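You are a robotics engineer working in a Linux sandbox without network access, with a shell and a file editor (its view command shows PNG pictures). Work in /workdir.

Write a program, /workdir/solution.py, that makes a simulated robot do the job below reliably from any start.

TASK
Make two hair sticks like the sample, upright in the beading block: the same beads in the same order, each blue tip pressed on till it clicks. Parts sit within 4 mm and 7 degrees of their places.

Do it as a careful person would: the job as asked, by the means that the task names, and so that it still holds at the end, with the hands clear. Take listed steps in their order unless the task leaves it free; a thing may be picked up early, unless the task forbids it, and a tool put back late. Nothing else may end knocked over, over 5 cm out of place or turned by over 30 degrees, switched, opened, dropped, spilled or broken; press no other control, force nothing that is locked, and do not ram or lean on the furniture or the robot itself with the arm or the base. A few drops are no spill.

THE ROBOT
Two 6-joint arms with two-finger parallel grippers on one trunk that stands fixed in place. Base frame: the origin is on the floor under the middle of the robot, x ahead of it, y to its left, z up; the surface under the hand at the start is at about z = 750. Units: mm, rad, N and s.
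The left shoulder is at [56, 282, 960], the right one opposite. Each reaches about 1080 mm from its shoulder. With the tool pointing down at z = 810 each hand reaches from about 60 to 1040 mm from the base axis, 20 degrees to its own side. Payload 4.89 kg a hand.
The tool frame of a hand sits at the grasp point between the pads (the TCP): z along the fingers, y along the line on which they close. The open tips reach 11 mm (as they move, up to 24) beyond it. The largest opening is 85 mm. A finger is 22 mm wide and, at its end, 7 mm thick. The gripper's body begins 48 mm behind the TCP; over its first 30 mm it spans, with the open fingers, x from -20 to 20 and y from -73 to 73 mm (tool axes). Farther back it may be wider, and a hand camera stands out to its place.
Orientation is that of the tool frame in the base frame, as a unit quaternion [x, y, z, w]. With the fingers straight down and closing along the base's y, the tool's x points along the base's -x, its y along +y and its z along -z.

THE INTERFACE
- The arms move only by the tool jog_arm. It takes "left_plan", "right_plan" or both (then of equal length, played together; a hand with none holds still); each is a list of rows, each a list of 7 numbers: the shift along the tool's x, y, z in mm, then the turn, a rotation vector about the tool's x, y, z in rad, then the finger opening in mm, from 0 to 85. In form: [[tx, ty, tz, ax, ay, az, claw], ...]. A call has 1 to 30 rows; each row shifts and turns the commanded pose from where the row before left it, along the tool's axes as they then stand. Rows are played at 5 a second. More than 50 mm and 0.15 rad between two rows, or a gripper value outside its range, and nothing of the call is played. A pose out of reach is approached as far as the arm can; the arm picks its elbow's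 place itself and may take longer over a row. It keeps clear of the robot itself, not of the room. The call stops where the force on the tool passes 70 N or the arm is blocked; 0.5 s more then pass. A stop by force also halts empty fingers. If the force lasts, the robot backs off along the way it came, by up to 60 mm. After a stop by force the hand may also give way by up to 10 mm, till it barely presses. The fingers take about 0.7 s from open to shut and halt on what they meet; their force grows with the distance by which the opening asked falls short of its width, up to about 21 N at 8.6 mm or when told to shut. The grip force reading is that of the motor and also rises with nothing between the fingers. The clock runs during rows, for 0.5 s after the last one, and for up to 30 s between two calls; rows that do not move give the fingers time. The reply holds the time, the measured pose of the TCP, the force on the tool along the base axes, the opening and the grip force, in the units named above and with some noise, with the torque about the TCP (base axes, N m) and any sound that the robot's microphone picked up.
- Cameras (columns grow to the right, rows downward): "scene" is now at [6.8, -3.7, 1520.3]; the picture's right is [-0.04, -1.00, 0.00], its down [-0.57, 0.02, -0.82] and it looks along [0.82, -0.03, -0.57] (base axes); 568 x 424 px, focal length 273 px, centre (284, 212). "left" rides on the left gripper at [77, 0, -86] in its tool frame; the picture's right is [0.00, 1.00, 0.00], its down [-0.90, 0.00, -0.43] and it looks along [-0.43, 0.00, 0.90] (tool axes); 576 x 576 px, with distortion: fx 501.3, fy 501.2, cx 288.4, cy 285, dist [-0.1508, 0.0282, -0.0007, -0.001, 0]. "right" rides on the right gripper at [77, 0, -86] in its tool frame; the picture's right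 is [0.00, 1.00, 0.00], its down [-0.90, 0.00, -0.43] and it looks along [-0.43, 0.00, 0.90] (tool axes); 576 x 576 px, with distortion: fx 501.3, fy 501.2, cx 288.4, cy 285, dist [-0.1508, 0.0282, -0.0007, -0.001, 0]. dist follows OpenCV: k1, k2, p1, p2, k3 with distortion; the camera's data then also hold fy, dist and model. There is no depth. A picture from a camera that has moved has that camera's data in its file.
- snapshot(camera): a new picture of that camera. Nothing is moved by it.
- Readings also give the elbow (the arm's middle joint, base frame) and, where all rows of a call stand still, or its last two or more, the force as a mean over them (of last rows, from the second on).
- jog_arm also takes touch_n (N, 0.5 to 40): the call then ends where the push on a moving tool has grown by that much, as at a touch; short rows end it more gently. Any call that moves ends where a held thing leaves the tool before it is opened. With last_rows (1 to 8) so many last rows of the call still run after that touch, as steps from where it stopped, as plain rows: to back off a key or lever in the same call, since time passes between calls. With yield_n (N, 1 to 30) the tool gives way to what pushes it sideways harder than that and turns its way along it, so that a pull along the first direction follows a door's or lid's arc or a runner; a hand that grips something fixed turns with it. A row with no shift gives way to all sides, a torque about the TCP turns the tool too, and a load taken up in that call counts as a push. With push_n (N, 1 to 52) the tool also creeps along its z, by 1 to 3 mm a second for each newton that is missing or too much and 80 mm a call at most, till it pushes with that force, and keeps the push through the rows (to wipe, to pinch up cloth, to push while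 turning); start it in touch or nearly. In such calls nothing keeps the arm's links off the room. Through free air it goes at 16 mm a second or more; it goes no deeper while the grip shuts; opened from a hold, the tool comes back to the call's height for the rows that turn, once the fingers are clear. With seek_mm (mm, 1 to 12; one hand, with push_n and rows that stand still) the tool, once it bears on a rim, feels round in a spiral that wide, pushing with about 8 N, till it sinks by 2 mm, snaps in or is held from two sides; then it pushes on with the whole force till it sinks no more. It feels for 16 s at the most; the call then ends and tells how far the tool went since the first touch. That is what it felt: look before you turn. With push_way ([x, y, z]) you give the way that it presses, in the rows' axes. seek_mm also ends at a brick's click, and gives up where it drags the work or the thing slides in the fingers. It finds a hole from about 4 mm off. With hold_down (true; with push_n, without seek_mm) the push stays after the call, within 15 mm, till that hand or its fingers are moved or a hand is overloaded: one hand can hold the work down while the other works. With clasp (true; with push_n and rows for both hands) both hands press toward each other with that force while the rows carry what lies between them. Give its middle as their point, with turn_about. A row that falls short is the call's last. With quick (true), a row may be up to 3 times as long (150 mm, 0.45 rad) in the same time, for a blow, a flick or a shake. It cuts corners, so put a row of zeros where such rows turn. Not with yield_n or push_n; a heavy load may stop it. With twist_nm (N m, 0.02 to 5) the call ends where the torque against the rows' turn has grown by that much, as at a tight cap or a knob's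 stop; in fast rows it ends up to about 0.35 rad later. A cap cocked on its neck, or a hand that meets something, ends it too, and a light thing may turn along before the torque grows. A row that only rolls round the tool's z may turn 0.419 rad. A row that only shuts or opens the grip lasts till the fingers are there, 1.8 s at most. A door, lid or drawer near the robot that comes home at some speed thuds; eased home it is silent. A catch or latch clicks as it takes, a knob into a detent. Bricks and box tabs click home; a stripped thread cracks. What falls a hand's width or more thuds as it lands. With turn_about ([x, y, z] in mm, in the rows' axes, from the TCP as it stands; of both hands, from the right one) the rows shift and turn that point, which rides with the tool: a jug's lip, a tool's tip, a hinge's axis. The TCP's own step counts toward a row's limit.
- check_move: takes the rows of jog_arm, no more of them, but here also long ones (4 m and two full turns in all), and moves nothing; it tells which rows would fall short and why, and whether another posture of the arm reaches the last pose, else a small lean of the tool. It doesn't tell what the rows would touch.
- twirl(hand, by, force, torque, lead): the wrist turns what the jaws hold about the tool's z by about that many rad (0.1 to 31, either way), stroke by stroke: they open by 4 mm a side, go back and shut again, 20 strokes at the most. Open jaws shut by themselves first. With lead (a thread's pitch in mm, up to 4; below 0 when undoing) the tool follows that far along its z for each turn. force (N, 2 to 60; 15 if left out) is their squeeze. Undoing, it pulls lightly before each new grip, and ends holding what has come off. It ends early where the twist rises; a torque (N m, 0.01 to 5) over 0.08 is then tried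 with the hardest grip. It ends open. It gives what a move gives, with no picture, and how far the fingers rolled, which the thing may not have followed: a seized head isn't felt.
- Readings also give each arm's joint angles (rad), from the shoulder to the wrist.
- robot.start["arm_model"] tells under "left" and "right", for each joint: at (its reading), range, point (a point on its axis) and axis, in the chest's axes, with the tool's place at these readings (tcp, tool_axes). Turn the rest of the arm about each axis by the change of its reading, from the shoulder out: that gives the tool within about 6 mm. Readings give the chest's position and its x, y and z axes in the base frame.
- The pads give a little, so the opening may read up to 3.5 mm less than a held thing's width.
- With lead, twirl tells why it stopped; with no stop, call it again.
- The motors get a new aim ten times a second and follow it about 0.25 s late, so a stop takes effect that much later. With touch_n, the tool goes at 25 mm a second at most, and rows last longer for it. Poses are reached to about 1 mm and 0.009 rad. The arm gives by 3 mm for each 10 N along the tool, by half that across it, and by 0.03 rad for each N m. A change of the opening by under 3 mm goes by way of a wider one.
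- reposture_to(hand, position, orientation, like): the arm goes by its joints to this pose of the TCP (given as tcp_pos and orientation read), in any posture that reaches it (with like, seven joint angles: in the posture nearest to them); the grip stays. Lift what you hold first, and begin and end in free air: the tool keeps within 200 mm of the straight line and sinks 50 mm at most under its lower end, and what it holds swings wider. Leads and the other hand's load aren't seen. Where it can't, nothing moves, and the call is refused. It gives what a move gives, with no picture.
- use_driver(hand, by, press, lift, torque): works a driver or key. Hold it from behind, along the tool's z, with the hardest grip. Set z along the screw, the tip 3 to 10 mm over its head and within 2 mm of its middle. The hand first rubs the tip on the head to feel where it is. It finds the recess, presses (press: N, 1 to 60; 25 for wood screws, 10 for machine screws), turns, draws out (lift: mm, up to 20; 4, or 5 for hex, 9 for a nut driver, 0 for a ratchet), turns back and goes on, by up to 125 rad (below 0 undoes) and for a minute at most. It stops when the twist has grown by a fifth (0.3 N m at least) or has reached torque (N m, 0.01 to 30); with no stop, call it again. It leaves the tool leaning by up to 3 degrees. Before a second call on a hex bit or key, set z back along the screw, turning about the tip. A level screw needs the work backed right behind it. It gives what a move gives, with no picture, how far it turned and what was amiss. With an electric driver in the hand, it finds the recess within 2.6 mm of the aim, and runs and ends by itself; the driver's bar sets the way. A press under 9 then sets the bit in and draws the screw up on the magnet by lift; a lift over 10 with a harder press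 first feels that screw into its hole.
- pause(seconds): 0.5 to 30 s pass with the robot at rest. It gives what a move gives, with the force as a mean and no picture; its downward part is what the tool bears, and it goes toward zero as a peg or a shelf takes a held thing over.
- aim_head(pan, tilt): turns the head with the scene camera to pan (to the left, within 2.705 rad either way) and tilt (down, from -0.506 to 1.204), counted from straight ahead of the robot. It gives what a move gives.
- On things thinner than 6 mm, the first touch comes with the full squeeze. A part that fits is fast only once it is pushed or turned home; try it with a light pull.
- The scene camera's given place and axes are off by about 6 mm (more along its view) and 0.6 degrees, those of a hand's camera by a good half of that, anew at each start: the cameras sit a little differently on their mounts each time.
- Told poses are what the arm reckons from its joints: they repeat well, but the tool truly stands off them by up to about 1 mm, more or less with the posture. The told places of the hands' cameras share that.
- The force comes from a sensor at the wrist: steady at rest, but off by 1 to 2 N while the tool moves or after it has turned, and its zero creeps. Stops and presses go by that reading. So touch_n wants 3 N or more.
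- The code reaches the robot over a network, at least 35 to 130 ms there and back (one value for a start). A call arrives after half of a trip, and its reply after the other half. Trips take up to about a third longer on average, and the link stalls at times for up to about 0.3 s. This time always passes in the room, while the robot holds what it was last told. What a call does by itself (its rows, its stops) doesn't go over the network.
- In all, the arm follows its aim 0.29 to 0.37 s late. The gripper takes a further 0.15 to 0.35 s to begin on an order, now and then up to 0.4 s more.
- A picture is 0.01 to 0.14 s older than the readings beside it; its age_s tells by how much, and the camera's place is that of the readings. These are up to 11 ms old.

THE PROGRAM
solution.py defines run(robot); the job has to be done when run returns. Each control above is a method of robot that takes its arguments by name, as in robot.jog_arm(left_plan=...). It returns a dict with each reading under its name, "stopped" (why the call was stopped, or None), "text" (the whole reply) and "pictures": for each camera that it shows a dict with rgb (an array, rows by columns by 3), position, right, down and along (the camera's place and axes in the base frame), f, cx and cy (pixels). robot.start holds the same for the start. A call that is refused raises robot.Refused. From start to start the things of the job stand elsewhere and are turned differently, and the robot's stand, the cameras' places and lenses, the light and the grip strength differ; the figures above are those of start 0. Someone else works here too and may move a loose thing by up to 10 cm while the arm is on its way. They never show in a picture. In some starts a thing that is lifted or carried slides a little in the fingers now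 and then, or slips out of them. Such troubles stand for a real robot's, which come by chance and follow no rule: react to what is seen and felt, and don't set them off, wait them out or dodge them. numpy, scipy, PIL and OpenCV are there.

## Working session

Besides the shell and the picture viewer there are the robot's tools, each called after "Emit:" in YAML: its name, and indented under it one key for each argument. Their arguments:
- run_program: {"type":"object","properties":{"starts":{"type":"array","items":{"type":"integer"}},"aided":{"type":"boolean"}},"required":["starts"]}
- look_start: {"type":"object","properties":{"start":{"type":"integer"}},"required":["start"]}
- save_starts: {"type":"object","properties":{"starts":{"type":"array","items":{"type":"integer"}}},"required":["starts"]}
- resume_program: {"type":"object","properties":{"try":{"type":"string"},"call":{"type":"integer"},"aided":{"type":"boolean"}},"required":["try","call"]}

Start 0 reads:
time: 0.0
left_tcp_pos: [561.6, 271.5, 1020.0]
left_orientation: [0.0, 1.0, 0.0, 0.0]
left_ft_force: [0.0, 0.0, 0.0]
left_wrist_torque: [0.0, 0.0, 0.0]
left_finger_gap: 85.1
left_gripper_force: 0.1
left_joint angles: [0.03, 0.077, 0.0, 1.81, 1.887, 1.571, 0.03]
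left_elbow: [92.7, 412.0, 1384.0]
right_tcp_pos: [548.3, -114.7, 1101.2]
right_orientation: [0.0, 1.0, 0.001, 0.001]
right_ft_force: [0.0, 0.0, 0.0]
right_wrist_torque: [0.0, 0.0, 0.0]
right_finger_gap: 85.1
right_gripper_force: 0.0
right_joint angles: [0.323, 0.164, 0.0, 1.499, 1.665, 1.569, 0.325]
right_elbow: [123.1, -391.0, 1379.0]
chest position: [-0.1, -0.0, 959.9]
chest axes: [[1.0, -0.0002, 0.0], [0.0002, 1.0, 0.0], [0.0, 0.0, 1.0]]
head pan, tilt: [-0.04, 0.613]
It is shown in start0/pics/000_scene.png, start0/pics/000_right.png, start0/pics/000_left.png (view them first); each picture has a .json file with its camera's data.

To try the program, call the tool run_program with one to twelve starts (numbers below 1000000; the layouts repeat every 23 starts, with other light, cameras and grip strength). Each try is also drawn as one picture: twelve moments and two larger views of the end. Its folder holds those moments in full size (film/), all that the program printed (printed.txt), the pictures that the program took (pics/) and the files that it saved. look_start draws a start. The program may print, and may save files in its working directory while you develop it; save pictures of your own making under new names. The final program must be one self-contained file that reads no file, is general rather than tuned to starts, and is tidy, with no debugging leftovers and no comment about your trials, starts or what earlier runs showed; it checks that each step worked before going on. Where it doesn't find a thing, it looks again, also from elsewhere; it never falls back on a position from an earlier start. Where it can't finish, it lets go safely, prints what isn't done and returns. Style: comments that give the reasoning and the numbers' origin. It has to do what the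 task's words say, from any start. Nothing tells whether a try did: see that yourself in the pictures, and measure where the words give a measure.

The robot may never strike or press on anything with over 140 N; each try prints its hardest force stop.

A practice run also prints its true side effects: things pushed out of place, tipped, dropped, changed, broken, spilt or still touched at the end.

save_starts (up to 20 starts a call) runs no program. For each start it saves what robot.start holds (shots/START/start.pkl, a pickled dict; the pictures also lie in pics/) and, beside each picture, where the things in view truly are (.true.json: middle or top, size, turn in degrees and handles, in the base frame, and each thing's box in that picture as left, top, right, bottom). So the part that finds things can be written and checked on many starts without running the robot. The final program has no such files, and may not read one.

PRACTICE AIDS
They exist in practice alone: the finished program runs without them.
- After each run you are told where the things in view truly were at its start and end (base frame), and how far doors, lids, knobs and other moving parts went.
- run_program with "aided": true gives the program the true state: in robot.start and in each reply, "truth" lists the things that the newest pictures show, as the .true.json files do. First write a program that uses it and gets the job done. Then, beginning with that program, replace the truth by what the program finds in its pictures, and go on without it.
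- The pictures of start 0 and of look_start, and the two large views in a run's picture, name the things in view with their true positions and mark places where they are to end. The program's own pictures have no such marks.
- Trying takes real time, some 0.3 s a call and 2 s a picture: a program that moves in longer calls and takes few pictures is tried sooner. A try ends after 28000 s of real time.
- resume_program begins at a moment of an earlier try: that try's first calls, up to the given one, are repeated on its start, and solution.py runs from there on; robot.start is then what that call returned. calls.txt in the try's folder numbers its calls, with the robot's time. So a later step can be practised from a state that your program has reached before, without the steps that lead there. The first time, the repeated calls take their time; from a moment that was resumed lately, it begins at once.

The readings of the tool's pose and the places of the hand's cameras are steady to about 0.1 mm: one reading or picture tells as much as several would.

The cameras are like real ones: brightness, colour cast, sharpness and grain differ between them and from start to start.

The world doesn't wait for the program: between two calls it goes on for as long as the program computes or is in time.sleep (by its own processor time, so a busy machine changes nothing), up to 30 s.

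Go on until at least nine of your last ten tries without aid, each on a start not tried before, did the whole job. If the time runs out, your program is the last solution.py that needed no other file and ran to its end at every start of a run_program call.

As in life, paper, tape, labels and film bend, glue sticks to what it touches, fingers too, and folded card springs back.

```bash
cd /workdir; ls -laR . | head -50; cat start0/pics/*.json; nproc; free -g
```

```text
.:
total 16
drwxr-xr-x  4 agent agent 4096 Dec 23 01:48 .
drwxr-xr-x 22 root  root  4096 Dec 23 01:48 ..
drwxr-xr-x  2 agent agent 4096 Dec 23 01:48 pics
drwxr-xr-x  3 agent agent 4096 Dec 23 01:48 start0

./pics:
total 8
drwxr-xr-x 2 agent agent 4096 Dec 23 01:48 .
drwxr-xr-x 4 agent agent 4096 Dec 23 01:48 ..

./start0:
total 12
drwxr-xr-x 3 agent agent 4096 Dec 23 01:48 .
drwxr-xr-x 4 agent agent 4096 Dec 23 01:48 ..
drwxr-xr-x 2 agent agent 4096 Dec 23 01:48 pics

./start0/pics:
total 1160
drwxr-xr-x 2 agent agent   4096 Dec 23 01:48 .
drwxr-xr-x 3 agent agent   4096 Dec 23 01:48 ..
-rw-r--r-- 1 agent agent    271 Jan  1  1970 000_left.json
-rw-r--r-- 1 agent agent 394233 Jan  1  1970 000_left.png
-rw-r--r-- 1 agent agent    274 Jan  1  1970 000_right.json
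-rw-r--r-- 1 agent agent 400814 Jan  1  1970 000_right.png
-rw-r--r-- 1 agent agent    193 Jan  1  1970 000_scene.json
-rw-r--r-- 1 agent agent 366143 Jan  1  1970 000_scene.png
{"position": [485.1, 270.3, 1106.4], "right": [-0.001, 1.0, -0.0002], "down": [0.9024, 0.001, 0.4309], "along": [0.4309, 0.0002, -0.9024], "f": 501.3, "cx": 288.4, "cy": 285.0, "fy": 501.2, "dist": [-0.1508, 0.0282, -0.0007, -0.001, 0], "model": "radial", "age_s": 0.095}{"position": [471.2, -115.2, 1187.5], "right": [-0.0001, 1.0, 0.0007], "down": [0.9022, -0.0003, 0.4313], "along": [0.4314, 0.0006, -0.9022], "f": 501.3, "cx": 288.4, "cy": 285.0, "fy": 501.2, "dist": [-0.1508, 0.0282, -0.0007, -0.001, 0], "model": "radial", "age_s": 0.112}{"position": [6.8, -3.7, 1520.3], "right": [-0.0398, -0.9992, 0.0], "down": [-0.574, 0.0229, -0.8185], "along": [0.8179, -0.0326, -0.5745], "f": 272.9, "cx": 284.0, "cy": 212.0, "age_s": 0.098}2
               total        used        free      shared  buff/cache   available
Mem:               3           0           3           0           0           3
Swap:              0           0           0
```

View /workdir/start0/pics/000_scene.png

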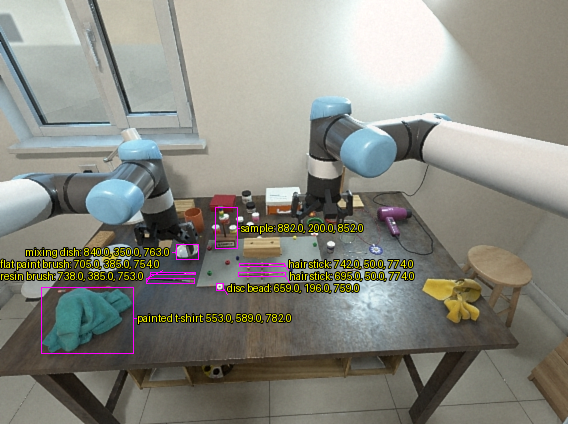

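View /workdir/start0/pics/000_right.png

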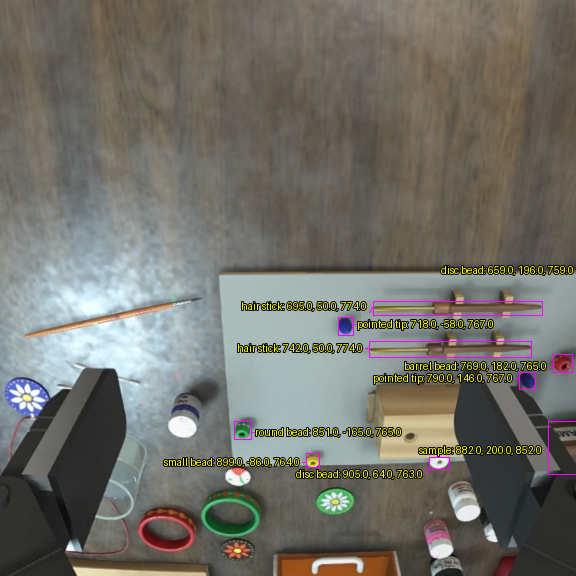

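View /workdir/start0/pics/000_left.png

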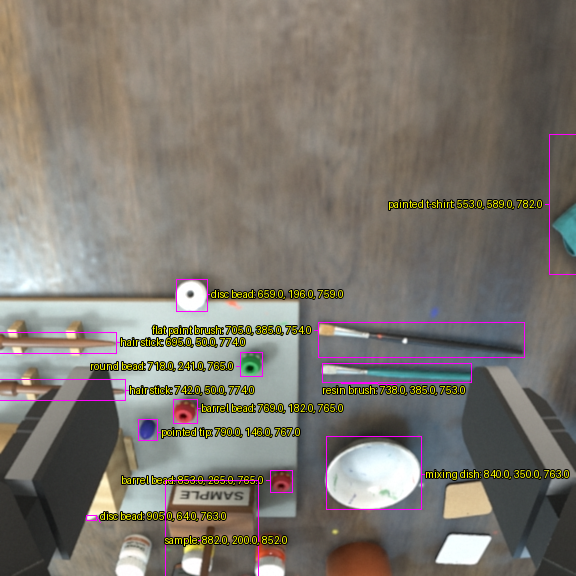

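Emit:
save_starts:
  starts: [0,1,2,3,4,5,6,7,8,9,10,11,12,13,14,15,16,17,18,19]

```text
shots/0: start.pkl, pics/000_scene.true.json, pics/000_right.true.json, pics/000_left.true.json
shots/1: start.pkl, pics/000_scene.true.json, pics/000_right.true.json, pics/000_left.true.json
shots/2: start.pkl, pics/000_scene.true.json, pics/000_right.true.json, pics/000_left.true.json
shots/3: start.pkl, pics/000_scene.true.json, pics/000_right.true.json, pics/000_left.true.json
shots/4: start.pkl, pics/000_scene.true.json, pics/000_right.true.json, pics/000_left.true.json
shots/5: start.pkl, pics/000_scene.true.json, pics/000_right.true.json, pics/000_left.true.json
shots/6: start.pkl, pics/000_scene.true.json, pics/000_right.true.json, pics/000_left.true.json
shots/7: start.pkl, pics/000_scene.true.json, pics/000_right.true.json, pics/000_left.true.json
shots/8: start.pkl, pics/000_scene.true.json, pics/000_right.true.json, pics/000_left.true.json
shots/9: start.pkl, pics/000_scene.true.json, pics/000_right.true.json, pics/000_left.true.json
shots/10: start.pkl, pics/000_scene.true.json, pics/000_right.true.json, pics/000_left.true.json
shots/11: start.pkl, pics/000_scene.true.json, pics/000_right.true.json, pics/000_left.true.json
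shots/12: start.pkl, pics/000_scene.true.json, pics/000_right.true.json, pics/000_left.true.json
shots/13: start.pkl, pics/000_scene.true.json, pics/000_right.true.json, pics/000_left.true.json
shots/14: start.pkl, pics/000_scene.true.json, pics/000_right.true.json, pics/000_left.true.json
shots/15: start.pkl, pics/000_scene.true.json, pics/000_right.true.json, pics/000_left.true.json
shots/16: start.pkl, pics/000_scene.true.json, pics/000_right.true.json, pics/000_left.true.json
shots/17: start.pkl, pics/000_scene.true.json, pics/000_right.true.json, pics/000_left.true.json
shots/18: start.pkl, pics/000_scene.true.json, pics/000_right.true.json, pics/000_left.true.json
shots/19: start.pkl, pics/000_scene.true.json, pics/000_right.true.json, pics/000_left.true.json
```

```bash
cd /workdir; ls -R shots | head -40; cat shots/0/pics/*.true.json
```

```text
shots:
0
1
10
11
12
13
14
15
16
17
18
19
2
3
4
5
6
7
8
9

shots/0:
pics
start.pkl

shots/0/pics:
000_left.json
000_left.png
000_left.true.json
000_right.json
000_right.png
000_right.true.json
000_scene.json
000_scene.png
000_scene.true.json

shots/1:
pics
start.pkl
{"time_s": 0.0, "things": [{"name": "hair stick", "centre": [695.0, 50.0, 774.0], "size": [14.0, 14.0, 169.0], "yaw": 0.0, "tilt": 90, "foot_top_z": [766.0, 782.0], "box": [-23, 332, 116, 353]}, {"name": "barrel bead", "centre": [769.0, 182.0, 765.0], "size": [20.0, 20.0, 14.0], "yaw": 97.0, "tilt": 0, "foot_top_z": [758.0, 772.0], "box": [173, 399, 197, 423]}, {"name": "disc bead", "centre": [659.0, 196.0, 759.0], "size": [24.0, 24.0, 10.0], "yaw": 74.0, "tilt": 41, "foot_top_z": [745.0, 773.0], "box": [176, 279, 207, 311]}, {"name": "round bead", "centre": [718.0, 241.0, 765.0], "size": [18.0, 18.0, 15.0], "yaw": -4.0, "tilt": 0, "foot_top_z": [758.0, 773.0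], "box": [240, 352, 262, 376]}, {"name": "hair stick", "centre": [742.0, 50.0, 774.0], "size": [14.0, 14.0, 169.0], "yaw": 0.0, "tilt": 90, "foot_top_z": [766.0, 782.0], "box": [-22, 379, 125, 400]}, {"name": "barrel bead", "centre": [853.0, 265.0, 765.0], "size": [20.0, 20.0, 14.0], "yaw": -75.0, "tilt": 0, "foot_top_z": [758.0, 772.0], "box": [270, 470, 292, 492]}, {"name": "disc bead", "centre": [905.0, 64.0, 763.0], "size": [24.0, 24.0, 10.0], "yaw": -78.0, "tilt": 0, "foot_top_z": [758.0, 768.0], "box": [86, 515, 96, 520]}, {"name": "round bead", "centre": [851.0, -165.0, 765.0], "size": [18.0, 18.0, 15.0], "yaw": -13.0, "tilt": 0, "foot_top_z": [758.0, 773.0]}, {"name": "small bead", "centre": [899.0, -86.0, 764.0], "size": [15.0, 15.0, 12.0], "yaw": -134.0, "tilt": 0, "foot_top_z": [758.0, 770.0]}, {"name": "pointed tip", "centre": [790.0, 146.0, 767.0], "size": [14.0, 14.0, 19.0], "yaw": 167.0, "tilt": 0, "foot_top_z": [758.0, 777.0], "box": [138, 419, 157, 440]}, {"name": "pointed tip", "centre": [718.0, -58.0, 767.0], "size": [14.0, 14.0, 19.0], "yaw": -176.0, "tilt": 0, "foot_top_z": [758.0, 777.0]}, {"name": "flat paint brush", "centre": [705.0, 385.0, 754.0], "size": [180.0, 9.0, 7.0], "yaw": -98.0, "tilt": 0, "foot_top_z": [750.0, 757.0], "box": [318, 322, 524, 357]}, {"name": "resin brush", "centre": [738.0, 385.0, 753.0], "size": [170.0, 8.0, 7.0], "yaw": -94.0, "tilt": 0, "foot_top_z": [750.0, 757.0], "box": [322, 363, 471, 382]}, {"name": "mixing dish", "centre": [840.0, 350.0, 763.0], "size": [88.0, 86.0, 26.0], "yaw": -60.0, "tilt": 0, "foot_top_z": [750.0, 776.0], "box": [326, 436, 421, 509]}, {"name": "painted t-shirt", "centre": [553.0, 589.0, 782.0], "corners": [[652.0, 545.0, 752.0], [483.0, 689.0, 753.0], [452.0, 640.0, 754.0], [601.0, 471.0, 758.0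]], "top_z": 861.0, "own_corners": [[474.0, 585.0, 751.0], [546.0, 593.0, 751.0], [602.0, 491.0, 751.0], [498.0, 666.0, 751.0]], "lies_open": 0.2, "neck": [637.0, 567.0, 755.0], "box": [549, 134, 599, 274]}, {"name": "sample", "centre": [882.0, 200.0, 852.0], "size": [80.0, 44.0, 189.0], "yaw": -90.0, "tilt": 0, "foot_top_z": [758.0, 947.0], "box": [165, 480, 258, 596]}]}{"time_s": 0.0, "things": [{"name": "hair stick", "centre": [695.0, 50.0, 774.0], "size": [14.0, 14.0, 169.0], "yaw": 0.0, "tilt": 90, "foot_top_z": [766.0, 782.0], "box": [373, 301, 542, 315]}, {"name": "barrel bead", "centre": [769.0, 182.0, 765.0], "size": [20.0, 20.0, 14.0], "yaw": 97.0, "tilt": 0, "foot_top_z": [758.0, 772.0], "box": [553, 354, 572, 372]}, {"name": "disc bead", "centre": [659.0, 196.0, 759.0], "size": [24.0, 24.0, 10.0], "yaw": 74.0, "tilt": 41, "foot_top_z": [745.0, 773.0], "box": [586, 255, 599, 280]}, {"name": "round bead", "centre": [718.0, 241.0, 765.0], "size": [18.0, 18.0, 15.0], "yaw": -4.0, "tilt": 0, "foot_top_z": [758.0, 773.0]}, {"name": "hair stick", "centre": [742.0, 50.0, 774.0], "size": [14.0, 14.0, 169.0], "yaw": 0.0, "tilt": 90, "foot_top_z": [766.0, 782.0], "box": [369, 341, 531, 357]}, {"name": "barrel bead", "centre": [853.0, 265.0, 765.0], "size": [20.0, 20.0, 14.0], "yaw": -75.0, "tilt": 0, "foot_top_z": [758.0, 772.0]}, {"name": "disc bead", "centre": [905.0, 64.0, 763.0], "size": [24.0, 24.0, 10.0], "yaw": -78.0, "tilt": 0, "foot_top_z": [758.0, 768.0], "box": [429, 457, 449, 469]}, {"name": "round bead", "centre": [851.0, -165.0, 765.0], "size": [18.0, 18.0, 15.0], "yaw": -13.0, "tilt": 0, "foot_top_z": [758.0, 773.0], "box": [234, 421, 251, 439]}, {"name": "small bead", "centre": [899.0, -86.0, 764.0], "size": [15.0, 15.0, 12.0], "yaw": -134.0, "tilt": 0,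 "foot_top_z": [758.0, 770.0], "box": [306, 453, 319, 467]}, {"name": "pointed tip", "centre": [790.0, 146.0, 767.0], "size": [14.0, 14.0, 19.0], "yaw": 167.0, "tilt": 0, "foot_top_z": [758.0, 777.0], "box": [519, 372, 535, 389]}, {"name": "pointed tip", "centre": [718.0, -58.0, 767.0], "size": [14.0, 14.0, 19.0], "yaw": -176.0, "tilt": 0, "foot_top_z": [758.0, 777.0], "box": [338, 317, 353, 335]}, {"name": "flat paint brush", "centre": [705.0, 385.0, 754.0], "size": [180.0, 9.0, 7.0], "yaw": -98.0, "tilt": 0, "foot_top_z": [750.0, 757.0]}, {"name": "resin brush", "centre": [738.0, 385.0, 753.0], "size": [170.0, 8.0, 7.0], "yaw": -94.0, "tilt": 0, "foot_top_z": [750.0, 757.0]}, {"name": "mixing dish", "centre": [840.0, 350.0, 763.0], "size": [88.0, 86.0, 26.0], "yaw": -60.0, "tilt": 0, "foot_top_z": [750.0, 776.0]}, {"name": "painted t-shirt", "centre": [553.0, 589.0, 782.0], "corners": [[652.0, 545.0, 752.0], [483.0, 689.0, 753.0], [452.0, 640.0, 754.0], [601.0, 471.0, 758.0]], "top_z": 861.0, "own_corners": [[474.0, 585.0, 751.0], [546.0, 593.0, 751.0], [602.0, 491.0, 751.0], [498.0, 666.0, 751.0]], "lies_open": 0.2, "neck": [637.0, 567.0, 755.0]}, {"name": "sample", "centre": [882.0, 200.0, 852.0], "size": [80.0, 44.0, 189.0], "yaw": -90.0, "tilt": 0, "foot_top_z": [758.0, 947.0], "box": [548, 421, 595, 474]}]}{"time_s": 0.0, "things": [{"name": "hair stick", "centre": [695.0, 50.0, 774.0], "size": [14.0, 14.0, 169.0], "yaw": 0.0, "tilt": 90, "foot_top_z": [766.0, 782.0], "box": [238, 272, 285, 276]}, {"name": "barrel bead", "centre": [769.0, 182.0, 765.0], "size": [20.0, 20.0, 14.0], "yaw": 97.0, "tilt": 0, "foot_top_z": [758.0, 772.0]}, {"name": "disc bead", "centre": [659.0, 196.0, 759.0], "size": [24.0, 24.0, 10.0], "yaw": 74.0, "tilt": 41, "foot_top_z": [745.0, 773.0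], "box": [216, 283, 223, 290]}, {"name": "round bead", "centre": [718.0, 241.0, 765.0], "size": [18.0, 18.0, 15.0], "yaw": -4.0, "tilt": 0, "foot_top_z": [758.0, 773.0]}, {"name": "hair stick", "centre": [742.0, 50.0, 774.0], "size": [14.0, 14.0, 169.0], "yaw": 0.0, "tilt": 90, "foot_top_z": [766.0, 782.0], "box": [239, 263, 284, 266]}, {"name": "barrel bead", "centre": [853.0, 265.0, 765.0], "size": [20.0, 20.0, 14.0], "yaw": -75.0, "tilt": 0, "foot_top_z": [758.0, 772.0]}, {"name": "disc bead", "centre": [905.0, 64.0, 763.0], "size": [24.0, 24.0, 10.0], "yaw": -78.0, "tilt": 0, "foot_top_z": [758.0, 768.0]}, {"name": "round bead", "centre": [851.0, -165.0, 765.0], "size": [18.0, 18.0, 15.0], "yaw": -13.0, "tilt": 0, "foot_top_z": [758.0, 773.0]}, {"name": "small bead", "centre": [899.0, -86.0, 764.0], "size": [15.0, 15.0, 12.0], "yaw": -134.0, "tilt": 0, "foot_top_z": [758.0, 770.0]}, {"name": "pointed tip", "centre": [790.0, 146.0, 767.0], "size": [14.0, 14.0, 19.0], "yaw": 167.0, "tilt": 0, "foot_top_z": [758.0, 777.0]}, {"name": "pointed tip", "centre": [718.0, -58.0, 767.0], "size": [14.0, 14.0, 19.0], "yaw": -176.0, "tilt": 0, "foot_top_z": [758.0, 777.0]}, {"name": "flat paint brush", "centre": [705.0, 385.0, 754.0], "size": [180.0, 9.0, 7.0], "yaw": -98.0, "tilt": 0, "foot_top_z": [750.0, 757.0], "box": [146, 278, 194, 283]}, {"name": "resin brush", "centre": [738.0, 385.0, 753.0], "size": [170.0, 8.0, 7.0], "yaw": -94.0, "tilt": 0, "foot_top_z": [750.0, 757.0], "box": [150, 272, 195, 274]}, {"name": "mixing dish", "centre": [840.0, 350.0, 763.0], "size": [88.0, 86.0, 26.0], "yaw": -60.0, "tilt": 0, "foot_top_z": [750.0, 776.0], "box": [176, 244, 198, 259]}, {"name": "painted t-shirt", "centre": [553.0, 589.0, 782.0], "corners": [[652.0, 545.0, 752.0], [483.0,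 689.0, 753.0], [452.0, 640.0, 754.0], [601.0, 471.0, 758.0]], "top_z": 861.0, "own_corners": [[474.0, 585.0, 751.0], [546.0, 593.0, 751.0], [602.0, 491.0, 751.0], [498.0, 666.0, 751.0]], "lies_open": 0.2, "neck": [637.0, 567.0, 755.0], "box": [41, 287, 133, 353]}, {"name": "sample", "centre": [882.0, 200.0, 852.0], "size": [80.0, 44.0, 189.0], "yaw": -90.0, "tilt": 0, "foot_top_z": [758.0, 947.0], "box": [215, 207, 237, 248]}]}
```

Emit:
save_starts:
  starts: [20,21,22,23,24,25,26,27,46,47]

```text
shots/20: start.pkl, pics/000_scene.true.json, pics/000_right.true.json, pics/000_left.true.json
shots/21: start.pkl, pics/000_scene.true.json, pics/000_right.true.json, pics/000_left.true.json
shots/22: start.pkl, pics/000_scene.true.json, pics/000_right.true.json, pics/000_left.true.json
shots/23: start.pkl, pics/000_scene.true.json, pics/000_right.true.json, pics/000_left.true.json
shots/24: start.pkl, pics/000_scene.true.json, pics/000_right.true.json, pics/000_left.true.json
shots/25: start.pkl, pics/000_scene.true.json, pics/000_right.true.json, pics/000_left.true.json
shots/26: start.pkl, pics/000_scene.true.json, pics/000_right.true.json, pics/000_left.true.json
shots/27: start.pkl, pics/000_scene.true.json, pics/000_right.true.json, pics/000_left.true.json
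shots/46: start.pkl, pics/000_scene.true.json, pics/000_right.true.json, pics/000_left.true.json
shots/47: start.pkl, pics/000_scene.true.json, pics/000_right.true.json, pics/000_left.true.json
```

```bash
cd /workdir; cat > t1.py <<'E'
import json,pickle,sys,numpy as np
for s in list(range(28))+[46,47]:
    d=pickle.load(open(f'shots/{s}/start.pkl','rb'))
    if s==0: print({k:(v if k!='pictures' else None) for k,v in d.items()})
    t=json.load(open(f'shots/{s}/pics/000_scene.true.json'))['things']
    print('==',s,d['left_tcp_pos'],d['right_tcp_pos'],d.get('chest position'),d.get('head pan, tilt'))
    print('; '.join(f"{x['name']} {[int(v) for v in x['centre']]} y{x.get('yaw')} t{x.get('tilt')}" for x in sorted(t,key=lambda x:x['name'])))
E
python3 t1.py
```

```text
{'stopped': None, 'text': 'time: 0.0\nleft_tcp_pos: [561.6, 271.5, 1020.0]\nleft_orientation: [0.0, 1.0, 0.0, 0.0]\nleft_ft_force: [0.0, 0.0, 0.0]\nleft_wrist_torque: [0.0, 0.0, 0.0]\nleft_finger_gap: 85.1\nleft_gripper_force: 0.1\nleft_joint angles: [0.03, 0.077, 0.0, 1.81, 1.887, 1.571, 0.03]\nleft_elbow: [92.7, 412.0, 1384.0]\nright_tcp_pos: [548.3, -114.7, 1101.2]\nright_orientation: [0.0, 1.0, 0.001, 0.001]\nright_ft_force: [0.0, 0.0, 0.0]\nright_wrist_torque: [0.0, 0.0, 0.0]\nright_finger_gap: 85.1\nright_gripper_force: 0.0\nright_joint angles: [0.323, 0.164, 0.0, 1.499, 1.665, 1.569, 0.325]\nright_elbow: [123.1, -391.0, 1379.0]\nchest position: [-0.1, -0.0, 959.9]\nchest axes: [[1.0, -0.0002, 0.0], [0.0002, 1.0, 0.0], [0.0, 0.0, 1.0]]\nhead pan, tilt: [-0.04, 0.613]', 'time': 0.0, 'left_tcp_pos': [561.6, 271.5, 1020.0], 'left_orientation': [0.0, 1.0, 0.0, 0.0], 'left_ft_force': [0.0, 0.0, 0.0], 'left_wrist_torque': [0.0, 0.0, 0.0], 'left_finger_gap': 85.1, 'left_gripper_force': 0.1, 'left_joint angles':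 [0.03, 0.077, 0.0, 1.81, 1.887, 1.571, 0.03], 'left_elbow': [92.7, 412.0, 1384.0], 'right_tcp_pos': [548.3, -114.7, 1101.2], 'right_orientation': [0.0, 1.0, 0.001, 0.001], 'right_ft_force': [0.0, 0.0, 0.0], 'right_wrist_torque': [0.0, 0.0, 0.0], 'right_finger_gap': 85.1, 'right_gripper_force': 0.0, 'right_joint angles': [0.323, 0.164, 0.0, 1.499, 1.665, 1.569, 0.325], 'right_elbow': [123.1, -391.0, 1379.0], 'chest position': [-0.1, -0.0, 959.9], 'chest axes': [[1.0, -0.0002, 0.0], [0.0002, 1.0, 0.0], [0.0, 0.0, 1.0]], 'head pan, tilt': [-0.04, 0.613], 'pictures': None, 'arm_model': {'left': {'at': [0.0288, 0.07679, 0.0, 1.80956, 1.88705, 1.57167, 0.02915], 'range': [[-2.96706, 2.96706], [-1.65806, 1.95477], [0.0, 0.0], [0.03491, 2.86234], [-1.15192, 4.76475], [-2.96706, 2.96706], [-3.05433, 3.05433]], 'point': [[60.0, 420.0, 0.0], [56.0, 282.1, 0.0], [56.0, 282.1, 0.0], [92.4, 412.1, 423.7], [464.9, 401.3, 302.1], [461.3, 274.4, 302.1], [561.3, 271.6, 202.1]], 'axis': [[0.0, 0.0, -1.0], [0.0288, 0.9996, 0.0], [0.0, 0.0, 0.0], [0.0288, 0.9996, 0.0], [-0.0288, -0.9996, 0.0], [0.9996, -0.0288, 0.0007], [-0.0008, -0.0008, 1.0]], 'slides': [False, False, False, False, False, False, False], 'tcp': [561.4, 271.7, 60.1], 'tool_axes': [[-1.0, -0.0004, -0.0008], [-0.0004, 1.0, 0.0008], [0.0008, 0.0008, -1.0]]}, 'right': {'at': [0.32358, 0.16389, 0.0, 1.49941, 1.66504, 1.56975, 0.32411], 'range': [[-2.96706, 2.96706], [-1.65806, 1.95477], [0.0, 0.0], [0.03491, 2.86234], [-1.15192, 4.76475], [-2.96706, 2.96706], [-3.05433, 3.05433]], 'point': [[60.0, -420.0, 0.0], [16.1, -289.2, 0.0], [16.1, -289.2, 0.0], [123.5, -391.3, 419.3], [493.6, -267.2, 383.0], [453.2, -146.8, 383.0], [548.1, -114.8, 283.2]], 'axis': [[0.0, 0.0, 1.0], [-0.318, 0.9481, 0.0], [0.0, 0.0, 0.0], [-0.318, 0.9481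, 0.0], [0.318, -0.9481, 0.0], [-0.9481, -0.318, -0.0015], [0.0012, 0.0014, -1.0]], 'slides': [False, False, False, False, False, False, False], 'tcp': [548.3, -114.6, 141.2], 'tool_axes': [[-1.0, 0.0004, -0.0012], [0.0004, 1.0, 0.0014], [0.0012, 0.0014, -1.0]]}}}
== 0 [561.6, 271.5, 1020.0] [548.3, -114.7, 1101.2] [-0.1, -0.0, 959.9] [-0.04, 0.613]
barrel bead [769, 182, 765] y97.0 t0; barrel bead [853, 265, 765] y-75.0 t0; disc bead [659, 196, 759] y74.0 t41; disc bead [905, 64, 763] y-78.0 t0; flat paint brush [705, 385, 754] y-98.0 t0; hair stick [695, 50, 774] y0.0 t90; hair stick [742, 50, 774] y0.0 t90; mixing dish [840, 350, 763] y-60.0 t0; painted t-shirt [553, 589, 782] yNone tNone; pointed tip [790, 146, 767] y167.0 t0; pointed tip [718, -58, 767] y-176.0 t0; resin brush [738, 385, 753] y-94.0 t0; round bead [718, 241, 765] y-4.0 t0; round bead [851, -165, 765] y-13.0 t0; sample [882, 200, 852] y-90.0 t0; small bead [899, -86, 764] y-134.0 t0
== 1 [488.9, 397.4, 1018.8] [551.3, -100.6, 1100.1] [-0.0, -0.1, 960.0] [0.094, 0.777]
barrel bead [745, 396, 759] y22.0 t24; barrel bead [652, -37, 759] y-39.0 t65; blue paint jar lid [825, -175, 785] y-80.0 t0; disc bead [827, 311, 763] y168.0 t0; disc bead [895, 60, 763] y174.0 t0; flat paint brush [705, 435, 754] y-98.0 t0; hair stick [695, 100, 774] y0.0 t90; hair stick [742, 100, 774] y0.0 t90; mixing dish [840, 400, 763] y-60.0 t0; painted t-shirt [553, 639, 782] yNone tNone; pointed tip [629, 91, 757] y-48.0 t98; pointed tip [773, -175, 760] y134.0 t0; resin brush [748, 476, 753] y-98.0 t0; round bead [703, 296, 765] y29.0 t0; round bead [852, -106, 765] y-32.0 t0; wooden liner brush [715, -245, 753] y103.0 t0
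== 2 [612.3, 314.5, 1101.6] [549.1, -113.2, 1041.6] [0.3, 0.0, 959.9] [0.143, 0.749]
barrel bead [798, 248, 765] y109.0 t0; barrel bead [896, 228, 765] y130.0 t0; blue paint jar [825, -125, 768] y-80.0 t0; blue paint jar lid [825, -125, 785] y-80.0 t0; cotton bud [785, -210, 752] y70.0 t0; disc bead [825, 345, 763] y-75.0 t0; disc bead [875, -53, 763] y72.0 t0; hair stick [695, 150, 774] y0.0 t90; hair stick [742, 150, 774] y0.0 t90; pointed tip [652, 117, 757] y-75.0 t96; pointed tip [812, -20, 767] y-134.0 t0; round bead [854, 2, 765] y-27.0 t0; round bead [681, -68, 765] y-167.0 t0; small bead [908, 153, 764] y-145.0 t0; small bead [688, -22, 764] y12.0 t0; wooden liner brush [715, -195, 753] y103.0 t0
== 3 [535.9, 164.4, 1023.3] [590.6, -325.9, 1044.1] [-0.1, 0.0, 960.0] [0.173, 0.695]
barrel bead [945, 17, 765] y-11.0 t0; barrel bead [730, -250, 765] y-77.0 t0; blue paint jar [875, -325, 768] y-80.0 t0; blue paint jar lid [875, -325, 785] y-80.0 t0; cotton bud [835, -410, 752] y70.0 t0; disc bead [797, 217, 757] y25.0 t17; disc bead [897, -231, 763] y-12.0 t0; flat paint brush [755, 285, 754] y-98.0 t0; hair stick [745, -50, 774] y0.0 t90; hair stick [792, -50, 774] y0.0 t90; pointed tip [727, 121, 767] y178.0 t0; pointed tip [822, -250, 767] y39.0 t0; round bead [903, -145, 765] y-13.0 t0; round bead [945, -249, 765] y90.0 t0; small bead [894, -268, 764] y155.0 t0; wooden liner brush [765, -395, 753] y103.0 t0
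== 4 [674.2, 335.2, 1049.1] [541.9, -142.9, 1038.5] [-0.1, -0.2, 960.1] [0.284, 0.768]
barrel bead [845, 268, 765] y24.0 t0; barrel bead [775, -68, 765] y-73.0 t0; disc bead [726, 445, 755] y27.0 t0; disc bead [935, -15, 763] y-38.0 t0; flat paint brush [755, 485, 754] y-98.0 t0; hair stick [745, 150, 774] y0.0 t90; hair stick [792, 150, 774] y0.0 t90; mixing dish [890, 450, 763] y-60.0 t0; pointed tip [932, 39, 767] y-176.0 t0; resin brush [788, 485, 753] y-94.0 t0; round bead [671, 73, 758] y136.0 t69; round bead [954, 201, 765] y108.0 t0; sample [932, 300, 852] y-90.0 t0; small bead [805, 291, 764] y-36.0 t0; small bead [827, 34, 764] y-4.0 t0; wooden liner brush [765, -195, 753] y103.0 t0
== 5 [535.5, 165.4, 1113.9] [609.1, -269.2, 1083.4] [0.0, 0.1, 960.2] [0.042, 0.757]
barrel bead [807, 230, 759] y135.0 t115; barrel bead [822, -4, 765] y177.0 t0; blue paint jar [875, -325, 768] y-80.0 t0; blue paint jar lid [875, -325, 785] y-80.0 t0; cotton bud [835, -410, 752] y70.0 t0; disc bead [798, -179, 763] y-32.0 t0; disc bead [938, -215, 763] y-13.0 t0; flat paint brush [755, 285, 754] y-98.0 t0; hair stick [745, -50, 774] y0.0 t90; hair stick [792, -50, 774] y0.0 t90; pointed tip [793, 178, 767] y33.0 t0; round bead [819, 112, 765] y28.0 t0; round bead [740, -290, 757] y51.0 t0; small bead [739, 167, 764] y152.0 t0; small bead [929, -166, 764] y-16.0 t0; wooden liner brush [765, -395, 753] y103.0 t0
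== 6 [542.5, 140.9, 1059.5] [682.7, -407.4, 1067.6] [-0.1, -0.0, 960.0] [-0.162, 0.761]
barrel bead [749, -160, 765] y-89.0 t0; barrel bead [726, -320, 757] y-69.0 t0; blue paint jar lid [875, -325, 785] y-80.0 t0; cotton bud [835, -410, 752] y70.0 t0; cotton bud [858, -435, 752] y81.0 t0; disc bead [958, -21, 763] y65.0 t0; disc bead [729, 116, 763] y36.0 t0; hair stick [745, -50, 774] y0.0 t90; hair stick [792, -50, 774] y0.0 t90; pointed tip [791, 109, 767] y-47.0 t0; pointed tip [916, -240, 767] y-46.0 t0; round bead [792, -161, 765] y-118.0 t0; round bead [772, -255, 765] y163.0 t0; small bead [789, 150, 764] y172.0 t0; small bead [909, -141, 764] y-95.0 t0; wooden liner brush [765, -395, 753] y103.0 t0
== 7 [597.7, 261.4, 1104.1] [579.9, -278.8, 1112.1] [-0.1, -0.1, 960.1] [0.133, 0.496]
barrel bead [932, 365, 765] y25.0 t0; disc bead [759, 81, 760] y-17.0 t41; disc bead [865, -28, 763] y84.0 t0; hair stick [795, 150, 774] y0.0 t90; hair stick [842, 150, 774] y0.0 t90; pointed tip [744, 33, 757] y-58.0 t90; pointed tip [833, -102, 757] y155.0 t90; polishing cloth [671, -505, 768] yNone tNone; round bead [860, 14, 765] y-170.0 t0; small bead [767, 430, 756] y-147.0 t180; small bead [870, -147, 756] y-50.0 t0; wooden liner brush [815, -195, 753] y103.0 t0
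== 8 [515.1, 221.2, 1100.6] [636.7, -375.9, 1044.8] [-0.0, -0.2, 959.9] [-0.051, 0.757]
barrel bead [690, 196, 765] y-154.0 t0; barrel bead [908, -165, 765] y121.0 t0; blue paint jar lid [825, -275, 785] y-80.0 t0; cotton bud [785, -360, 752] y70.0 t0; cotton bud [808, -385, 752] y81.0 t0; disc bead [827, 196, 763] y-47.0 t0; disc bead [790, -112, 763] y85.0 t0; hair stick [695, 0, 774] y0.0 t90; hair stick [742, 0, 774] y0.0 t90; pointed tip [669, 148, 767] y-38.0 t0; pointed tip [710, -227, 767] y89.0 t0; round bead [727, -160, 765] y-165.0 t0; round bead [759, -296, 757] y-22.0 t0; small bead [728, 244, 757] y173.0 t112; small bead [805, 137, 764] y158.0 t0; wooden liner brush [715, -345, 753] y103.0 t0
== 9 [579.6, 325.2, 1096.0] [670.6, -227.5, 1036.5] [-0.1, 0.1, 960.0] [0.126, 0.75]
barrel bead [753, 382, 757] y19.0 t0; barrel bead [887, 161, 765] y142.0 t0; blue paint jar [825, -175, 768] y-80.0 t0; blue paint jar lid [825, -175, 785] y-80.0 t0; cotton bud [785, -260, 752] y70.0 t0; disc bead [706, 284, 763] y-31.0 t0; disc bead [903, -45, 763] y-17.0 t0; hair stick [695, 100, 774] y0.0 t90; hair stick [742, 100, 774] y0.0 t90; pointed tip [654, 261, 757] y91.0 t90; pointed tip [700, -89, 767] y176.0 t0; round bead [716, 341, 758] y-100.0 t91; round bead [755, -163, 757] y-12.0 t0; small bead [860, -4, 764] y-139.0 t0; small bead [872, -139, 756] y-125.0 t0; wooden liner brush [715, -245, 753] y103.0 t0
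== 10 [593.2, 238.0, 1094.9] [657.9, -270.0, 1067.5] [0.2, -0.0, 960.1] [0.017, 0.735]
barrel bead [725, 312, 757] y154.0 t180; barrel bead [900, -200, 759] y146.0 t115; blue paint jar [875, -225, 768] y-80.0 t0; blue paint jar lid [875, -225, 785] y-80.0 t0; cotton bud [835, -310, 752] y70.0 t0; disc bead [722, 237, 763] y165.0 t0; disc bead [915, -74, 763] y-9.0 t0; hair stick [745, 50, 774] y0.0 t90; hair stick [792, 50, 774] y0.0 t90; pointed tip [935, 114, 767] y180.0 t0; pointed tip [786, 161, 767] y-147.0 t0; round bead [868, 231, 765] y141.0 t0; round bead [793, -61, 765] y76.0 t0; small bead [792, 271, 764] y-42.0 t0; small bead [950, -105, 764] y-6.0 t0; wooden liner brush [765, -295, 753] y103.0 t0
== 11 [580.0, 383.8, 1094.0] [548.6, -112.6, 1112.5] [0.1, -0.1, 960.1] [0.038, 0.667]
barrel bead [787, 222, 765] y97.0 t0; barrel bead [830, 150, 765] y-105.0 t0; disc bead [789, 336, 758] y64.0 t26; disc bead [959, -237, 755] y-69.0 t0; flat paint brush [755, 385, 754] y-98.0 t0; hair stick [745, 51, 774] y0.0 t90; hair stick [792, 51, 774] y0.0 t90; painted t-shirt [603, 589, 782] yNone tNone; pointed tip [722, 212, 767] y104.0 t0; pointed tip [716, -101, 767] y-94.0 t0; resin brush [800, 395, 753] y-94.0 t0; round bead [725, 251, 765] y-7.0 t0; round bead [794, -83, 765] y-7.0 t0; small bead [854, 201, 764] y77.0 t0; small bead [725, 161, 764] y179.0 t0; yellow pendant [830, 610, 805] y-90.0 t0
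== 12 [475.7, 297.1, 1098.3] [519.1, -211.1, 1079.9] [0.0, -0.1, 959.9] [0.204, 0.787]
barrel bead [802, 343, 765] y106.0 t0; blue paint jar [825, -125, 768] y-80.0 t0; blue paint jar lid [825, -125, 785] y-80.0 t0; cotton bud [785, -210, 752] y70.0 t0; cotton bud [808, -235, 752] y81.0 t0; disc bead [751, 365, 763] y-109.0 t0; disc bead [737, -47, 763] y-141.0 t0; hair stick [695, 150, 774] y0.0 t90; hair stick [742, 150, 774] y0.0 t90; pointed tip [622, 190, 757] y-123.0 t90; pointed tip [677, -73, 767] y-145.0 t0; polishing cloth [571, -505, 768] yNone tNone; round bead [731, 27, 765] y-78.0 t0; small bead [907, 128, 764] y2.0 t0; small bead [699, -29, 764] y78.0 t0; wooden liner brush [715, -195, 753] y103.0 t0
== 13 [600.3, 302.0, 1022.2] [492.2, -267.9, 1117.9] [-0.0, -0.1, 960.1] [-0.328, 0.545]
banding wheel [830, 510, 798] yNone tNone; barrel bead [866, 127, 765] y110.0 t0; disc bead [797, 82, 763] y33.0 t0; disc bead [757, -338, 759] y-58.0 t36; flat paint brush [755, 285, 754] y-98.0 t0; hair stick [745, -50, 774] y0.0 t90; hair stick [792, -50, 774] y0.0 t90; painted t-shirt [603, 489, 782] yNone tNone; pointed tip [868, -168, 767] y3.0 t0; pointed tip [904, -160, 767] y8.0 t0; resin brush [788, 285, 753] y-94.0 t0; round bead [780, 176, 765] y59.0 t0; round bead [927, -230, 765] y-107.0 t0; small bead [821, -111, 764] y158.0 t0; small bead [894, -275, 764] y-60.0 t0; yellow pendant [830, 510, 805] y-90.0 t0
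== 14 [540.1, 315.2, 1039.8] [541.8, -143.4, 1066.6] [-0.0, 0.0, 960.0] [0.127, 0.724]
barrel bead [874, 278, 765] y122.0 t0; barrel bead [827, -21, 765] y-84.0 t0; disc bead [778, 374, 758] y88.0 t25; disc bead [726, 301, 763] y104.0 t0; flat paint brush [755, 435, 754] y-98.0 t0; hair stick [745, 100, 774] y0.0 t90; hair stick [792, 100, 774] y0.0 t90; painted t-shirt [603, 639, 782] yNone tNone; pointed tip [812, 364, 757] y-92.0 t93; pointed tip [942, -27, 767] y32.0 t0; resin brush [788, 435, 753] y-94.0 t0; round bead [950, 174, 765] y-8.0 t0; round bead [766, -91, 765] y55.0 t0; small bead [934, 35, 764] y-19.0 t0; small bead [884, -46, 764] y134.0 t0; wooden liner brush [765, -245, 753] y103.0 t0
== 15 [664.7, 321.1, 1039.2] [656.7, -211.0, 1053.7] [-0.0, -0.1, 960.0] [0.04, 0.757]
barrel bead [813, 179, 765] y112.0 t0; barrel bead [846, -162, 765] y-56.0 t0; blue paint jar lid [825, -275, 785] y-80.0 t0; disc bead [677, -136, 763] y47.0 t0; disc bead [674, -179, 763] y6.0 t0; flat paint brush [705, 335, 754] y-98.0 t0; hair stick [695, 0, 774] y0.0 t90; hair stick [742, 0, 774] y0.0 t90; mixing dish [840, 300, 763] y-60.0 t0; pointed tip [735, 119, 767] y100.0 t0; pointed tip [894, -136, 767] y83.0 t0; resin brush [752, 336, 753] y-96.0 t0; round bead [765, 248, 758] y70.0 t111; round bead [790, -225, 765] y93.0 t0; small bead [701, 208, 764] y-103.0 t0; small bead [905, -72, 764] y129.0 t0
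== 16 [657.9, 249.5, 1091.1] [600.8, -346.4, 1079.2] [0.2, 0.0, 960.1] [-0.073, 0.777]
barrel bead [705, 224, 765] y-163.0 t0; barrel bead [762, -269, 757] y48.0 t0; blue paint jar lid [825, -275, 785] y-80.0 t0; cotton bud [785, -360, 752] y70.0 t0; disc bead [689, -194, 763] y119.0 t0; flat paint brush [705, 335, 754] y-98.0 t0; hair stick [695, 0, 774] y0.0 t90; hair stick [742, 0, 774] y0.0 t90; pointed tip [804, 189, 767] y28.0 t0; pointed tip [709, 181, 767] y-22.0 t0; resin brush [738, 335, 753] y-94.0 t0; round bead [755, 243, 757] y166.0 t0; round bead [878, -152, 765] y-167.0 t0; small bead [899, -60, 764] y-25.0 t0; small bead [831, -168, 764] y-62.0 t0; wooden liner brush [715, -345, 753] y103.0 t0
== 17 [563.6, 222.1, 1071.1] [644.6, -306.8, 1075.7] [-0.0, 0.1, 960.0] [-0.119, 0.733]
barrel bead [876, 81, 765] y100.0 t0; blue paint jar [875, -325, 768] y-80.0 t0; blue paint jar lid [875, -325, 785] y-80.0 t0; cotton bud [835, -410, 752] y70.0 t0; disc bead [945, -193, 763] y119.0 t0; disc bead [951, -271, 763] y126.0 t0; flat paint brush [755, 285, 754] y-98.0 t0; hair stick [745, -50, 774] y0.0 t90; hair stick [792, -50, 774] y0.0 t90; pointed tip [761, -176, 767] y-65.0 t0; pointed tip [864, -274, 767] y-10.0 t0; round bead [792, 156, 765] y-51.0 t0; round bead [720, -234, 765] y-158.0 t0; small bead [736, 168, 764] y156.0 t0; small bead [827, 95, 764] y105.0 t0; wooden liner brush [765, -395, 753] y103.0 t0
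== 18 [623.5, 337.7, 1016.7] [545.4, -127.9, 1087.4] [-0.1, 0.1, 959.9] [0.089, 0.756]
barrel bead [749, 375, 760] y-132.0 t30; barrel bead [877, -2, 765] y-7.0 t0; disc bead [689, 342, 758] y-46.0 t19; disc bead [738, -72, 763] y5.0 t0; flat paint brush [705, 435, 754] y-98.0 t0; hair stick [695, 100, 774] y0.0 t90; hair stick [742, 100, 774] y0.0 t90; mixing dish [840, 400, 763] y-60.0 t0; pointed tip [782, 319, 767] y8.0 t0; pointed tip [837, -42, 767] y38.0 t0; resin brush [741, 445, 753] y-90.0 t0; round bead [732, 307, 765] y16.0 t0; round bead [782, -150, 757] y-153.0 t0; sample [882, 250, 852] y-90.0 t0; small bead [797, 234, 764] y-154.0 t0; small bead [654, -87, 757] y97.0 t96
== 19 [638.6, 269.3, 1060.3] [526.8, -193.2, 1083.0] [-0.0, -0.1, 960.1] [0.063, 0.777]
barrel bead [748, 315, 759] y40.0 t65; barrel bead [695, 223, 765] y-53.0 t0; disc bead [702, -216, 758] y-48.0 t25; flat paint brush [705, 385, 754] y-98.0 t0; hair stick [695, 51, 774] y0.0 t90; hair stick [742, 51, 774] y0.0 t90; mixing dish [840, 350, 763] y-60.0 t0; pointed tip [830, 257, 767] y-11.0 t0; pointed tip [861, -111, 767] y168.0 t0; resin brush [738, 385, 753] y-94.0 t0; round bead [624, 66, 758] y-43.0 t95; round bead [775, -153, 765] y56.0 t0; sample [882, 200, 852] y-90.0 t0; small bead [738, 251, 764] y-21.0 t0; small bead [699, -148, 764] y129.0 t0; wooden liner brush [715, -295, 753] y104.0 t0
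== 20 [632.1, 227.1, 1060.3] [547.5, -273.1, 1045.6] [0.2, -0.2, 959.9] [-0.007, 0.744]
barrel bead [794, 194, 765] y5.0 t0; barrel bead [763, -280, 757] y112.0 t0; disc bead [749, 129, 763] y-82.0 t0; disc bead [875, 112, 763] y137.0 t0; flat paint brush [755, 335, 754] y-98.0 t0; hair stick [745, 0, 774] y0.0 t90; hair stick [792, 0, 774] y0.0 t90; mixing dish [890, 300, 763] y-60.0 t0; pointed tip [958, -49, 767] y20.0 t0; pointed tip [959, 78, 767] y-104.0 t0; resin brush [788, 335, 753] y-94.0 t0; round bead [818, 139, 765] y1.0 t0; round bead [680, -176, 757] y69.0 t180; small bead [722, 246, 756] y-174.0 t0; small bead [863, -126, 764] y158.0 t0; wooden liner brush [765, -345, 753] y103.0 t0
== 21 [547.5, 236.7, 1032.9] [602.8, -210.1, 1090.2] [-0.1, -0.0, 960.0] [0.105, 0.756]
barrel bead [704, 341, 759] y7.0 t96; barrel bead [780, -146, 757] y140.0 t0; blue paint jar lid [825, -175, 785] y-80.0 t0; cotton bud [785, -260, 752] y70.0 t0; disc bead [778, 205, 763] y-55.0 t0; disc bead [677, -166, 755] y140.0 t0; flat paint brush [705, 435, 754] y-99.0 t0; hair stick [695, 100, 774] y0.0 t90; hair stick [742, 100, 774] y0.0 t90; pointed tip [716, 280, 767] y-48.0 t0; pointed tip [896, -128, 767] y149.0 t0; round bead [837, 313, 765] y-89.0 t0; round bead [827, -46, 765] y-173.0 t0; small bead [770, 38, 764] y-85.0 t0; small bead [816, 5, 764] y-63.0 t0; wooden liner brush [715, -245, 753] y103.0 t0
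== 22 [520.9, 207.7, 1111.0] [630.8, -226.6, 1103.1] [0.0, -0.0, 959.8] [-0.026, 0.777]
barrel bead [669, 255, 765] y-108.0 t0; barrel bead [736, -212, 757] y-168.0 t180; blue paint jar [825, -225, 768] y-80.0 t0; blue paint jar lid [825, -225, 785] y-80.0 t0; cotton bud [785, -310, 752] y70.0 t0; disc bead [908, 39, 763] y-47.0 t0; disc bead [904, -151, 763] y178.0 t0; hair stick [695, 50, 774] y0.0 t90; hair stick [742, 50, 774] y0.0 t90; pointed tip [776, 162, 767] y-166.0 t0; pointed tip [724, -105, 767] y-125.0 t0; round bead [724, 293, 757] y175.0 t0; round bead [812, -167, 765] y-45.0 t0; small bead [635, 89, 756] y-160.0 t180; small bead [857, -140, 764] y128.0 t0; wooden liner brush [715, -295, 753] y103.0 t0
== 23 [500.8, 251.6, 1069.1] [600.1, -223.7, 1027.7] [0.1, 0.1, 960.0] [-0.026, 0.782]
barrel bead [769, 182, 765] y97.0 t0; barrel bead [853, 265, 765] y-75.0 t0; blue paint jar [825, -225, 768] y-80.0 t0; blue paint jar lid [825, -225, 785] y-80.0 t0; cotton bud [785, -310, 752] y70.0 t0; cotton bud [808, -335, 752] y81.0 t0; disc bead [659, 196, 759] y74.0 t41; disc bead [905, 64, 763] y-78.0 t0; hair stick [695, 50, 774] y0.0 t90; hair stick [742, 50, 774] y0.0 t90; pointed tip [790, 146, 767] y167.0 t0; pointed tip [718, -58, 767] y-176.0 t0; round bead [718, 241, 765] y-4.0 t0; round bead [851, -165, 765] y-13.0 t0; small bead [899, -86, 764] y-134.0 t0; wooden liner brush [715, -295, 753] y103.0 t0
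== 24 [553.5, 428.8, 1062.2] [549.5, -110.8, 1037.7] [-0.1, -0.1, 960.0] [0.131, 0.773]
barrel bead [745, 396, 759] y22.0 t24; barrel bead [652, -37, 759] y-39.0 t65; blue paint jar [825, -175, 768] y-80.0 t0; blue paint jar lid [825, -175, 785] y-80.0 t0; disc bead [827, 311, 763] y168.0 t0; flat paint brush [705, 435, 754] y-98.0 t0; hair stick [695, 100, 774] y0.0 t90; hair stick [742, 100, 774] y0.0 t90; painted t-shirt [553, 639, 782] yNone tNone; pointed tip [629, 91, 757] y-48.0 t98; pointed tip [773, -175, 760] y134.0 t0; resin brush [748, 476, 753] y-98.0 t0; round bead [703, 296, 765] y29.0 t0; round bead [852, -106, 765] y-32.0 t0; small bead [676, 222, 764] y85.0 t0; wooden liner brush [715, -245, 753] y103.0 t0
== 25 [494.6, 339.3, 1056.8] [550.4, -105.4, 1078.1] [-0.0, 0.1, 960.1] [0.049, 0.641]
barrel bead [798, 248, 765] y109.0 t0; barrel bead [896, 228, 765] y130.0 t0; blue paint jar lid [825, -125, 785] y-80.0 t0; cotton bud [785, -210, 752] y70.0 t0; disc bead [825, 345, 763] y-75.0 t0; disc bead [875, -53, 763] y72.0 t0; flat paint brush [705, 485, 754] y-98.0 t0; hair stick [695, 150, 774] y0.0 t90; hair stick [742, 150, 774] y0.0 t90; pointed tip [652, 117, 757] y-75.0 t96; pointed tip [812, -20, 767] y-134.0 t0; round bead [854, 2, 765] y-27.0 t0; round bead [681, -68, 765] y-167.0 t0; small bead [908, 153, 764] y-145.0 t0; small bead [688, -22, 764] y12.0 t0; wooden liner brush [715, -195, 753] y103.0 t0
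== 26 [548.6, 116.0, 1062.2] [612.9, -395.8, 1090.6] [-0.1, -0.2, 960.2] [-0.042, 0.728]
barrel bead [945, 17, 765] y-11.0 t0; barrel bead [730, -250, 765] y-77.0 t0; blue paint jar lid [875, -325, 785] y-80.0 t0; cotton bud [835, -410, 752] y70.0 t0; cotton bud [858, -435, 752] y81.0 t0; disc bead [797, 217, 757] y25.0 t17; disc bead [897, -231, 763] y-12.0 t0; flat paint brush [755, 285, 754] y-98.0 t0; hair stick [745, -50, 774] y0.0 t90; hair stick [792, -50, 774] y0.0 t90; pointed tip [727, 121, 767] y178.0 t0; pointed tip [822, -250, 767] y39.0 t0; round bead [945, -249, 765] y90.0 t0; small bead [960, -19, 764] y-90.0 t0; small bead [894, -268, 764] y155.0 t0; wooden liner brush [765, -395, 753] y103.0 t0
== 27 [654.5, 370.2, 1078.0] [656.3, -194.9, 1059.3] [0.1, -0.0, 959.9] [0.159, 0.747]
barrel bead [845, 268, 765] y24.0 t0; barrel bead [775, -68, 765] y-73.0 t0; blue paint jar lid [875, -125, 785] y-80.0 t0; cotton bud [835, -210, 752] y70.0 t0; cotton bud [858, -235, 752] y81.0 t0; disc bead [726, 445, 755] y27.0 t0; disc bead [935, -15, 763] y-38.0 t0; flat paint brush [755, 485, 754] y-98.0 t0; hair stick [745, 150, 774] y0.0 t90; hair stick [792, 150, 774] y0.0 t90; pointed tip [932, 39, 767] y-176.0 t0; pointed tip [725, 36, 767] y77.0 t0; round bead [954, 201, 765] y108.0 t0; small bead [805, 291, 764] y-36.0 t0; small bead [827, 34, 764] y-4.0 t0; wooden liner brush [765, -195, 753] y103.0 t0
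== 46 [620.6, 350.0, 1108.9] [522.9, -202.1, 1116.4] [0.1, 0.1, 960.0] [-0.014, 0.792]
barrel bead [769, 182, 765] y97.0 t0; barrel bead [853, 265, 765] y-75.0 t0; disc bead [659, 196, 759] y74.0 t41; disc bead [905, 64, 763] y-78.0 t0; flat paint brush [705, 385, 754] y-98.0 t0; hair stick [695, 50, 774] y0.0 t90; hair stick [742, 50, 774] y0.0 t90; mixing dish [840, 350, 763] y-60.0 t0; painted t-shirt [553, 589, 782] yNone tNone; pointed tip [790, 146, 767] y167.0 t0; pointed tip [718, -58, 767] y-176.0 t0; resin brush [738, 385, 753] y-94.0 t0; round bead [718, 241, 765] y-4.0 t0; round bead [851, -165, 765] y-13.0 t0; small bead [887, 4, 764] y-60.0 t0; small bead [899, -86, 764] y-134.0 t0
== 47 [623.6, 419.3, 1088.4] [555.7, -71.3, 1101.8] [0.1, -0.2, 959.9] [0.07, 0.777]
barrel bead [745, 396, 759] y22.0 t24; barrel bead [652, -37, 759] y-39.0 t65; disc bead [827, 311, 763] y168.0 t0; disc bead [895, 60, 763] y174.0 t0; flat paint brush [705, 435, 754] y-98.0 t0; hair stick [695, 100, 774] y0.0 t90; hair stick [742, 100, 774] y0.0 t90; mixing dish [840, 400, 763] y-60.0 t0; painted t-shirt [553, 639, 782] yNone tNone; pointed tip [629, 91, 757] y-48.0 t98; pointed tip [773, -175, 760] y134.0 t0; resin brush [748, 476, 753] y-98.0 t0; round bead [703, 296, 765] y29.0 t0; round bead [852, -106, 765] y-32.0 t0; small bead [676, 222, 764] y85.0 t0; yellow pendant [780, 660, 805] y-90.0 t0
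```

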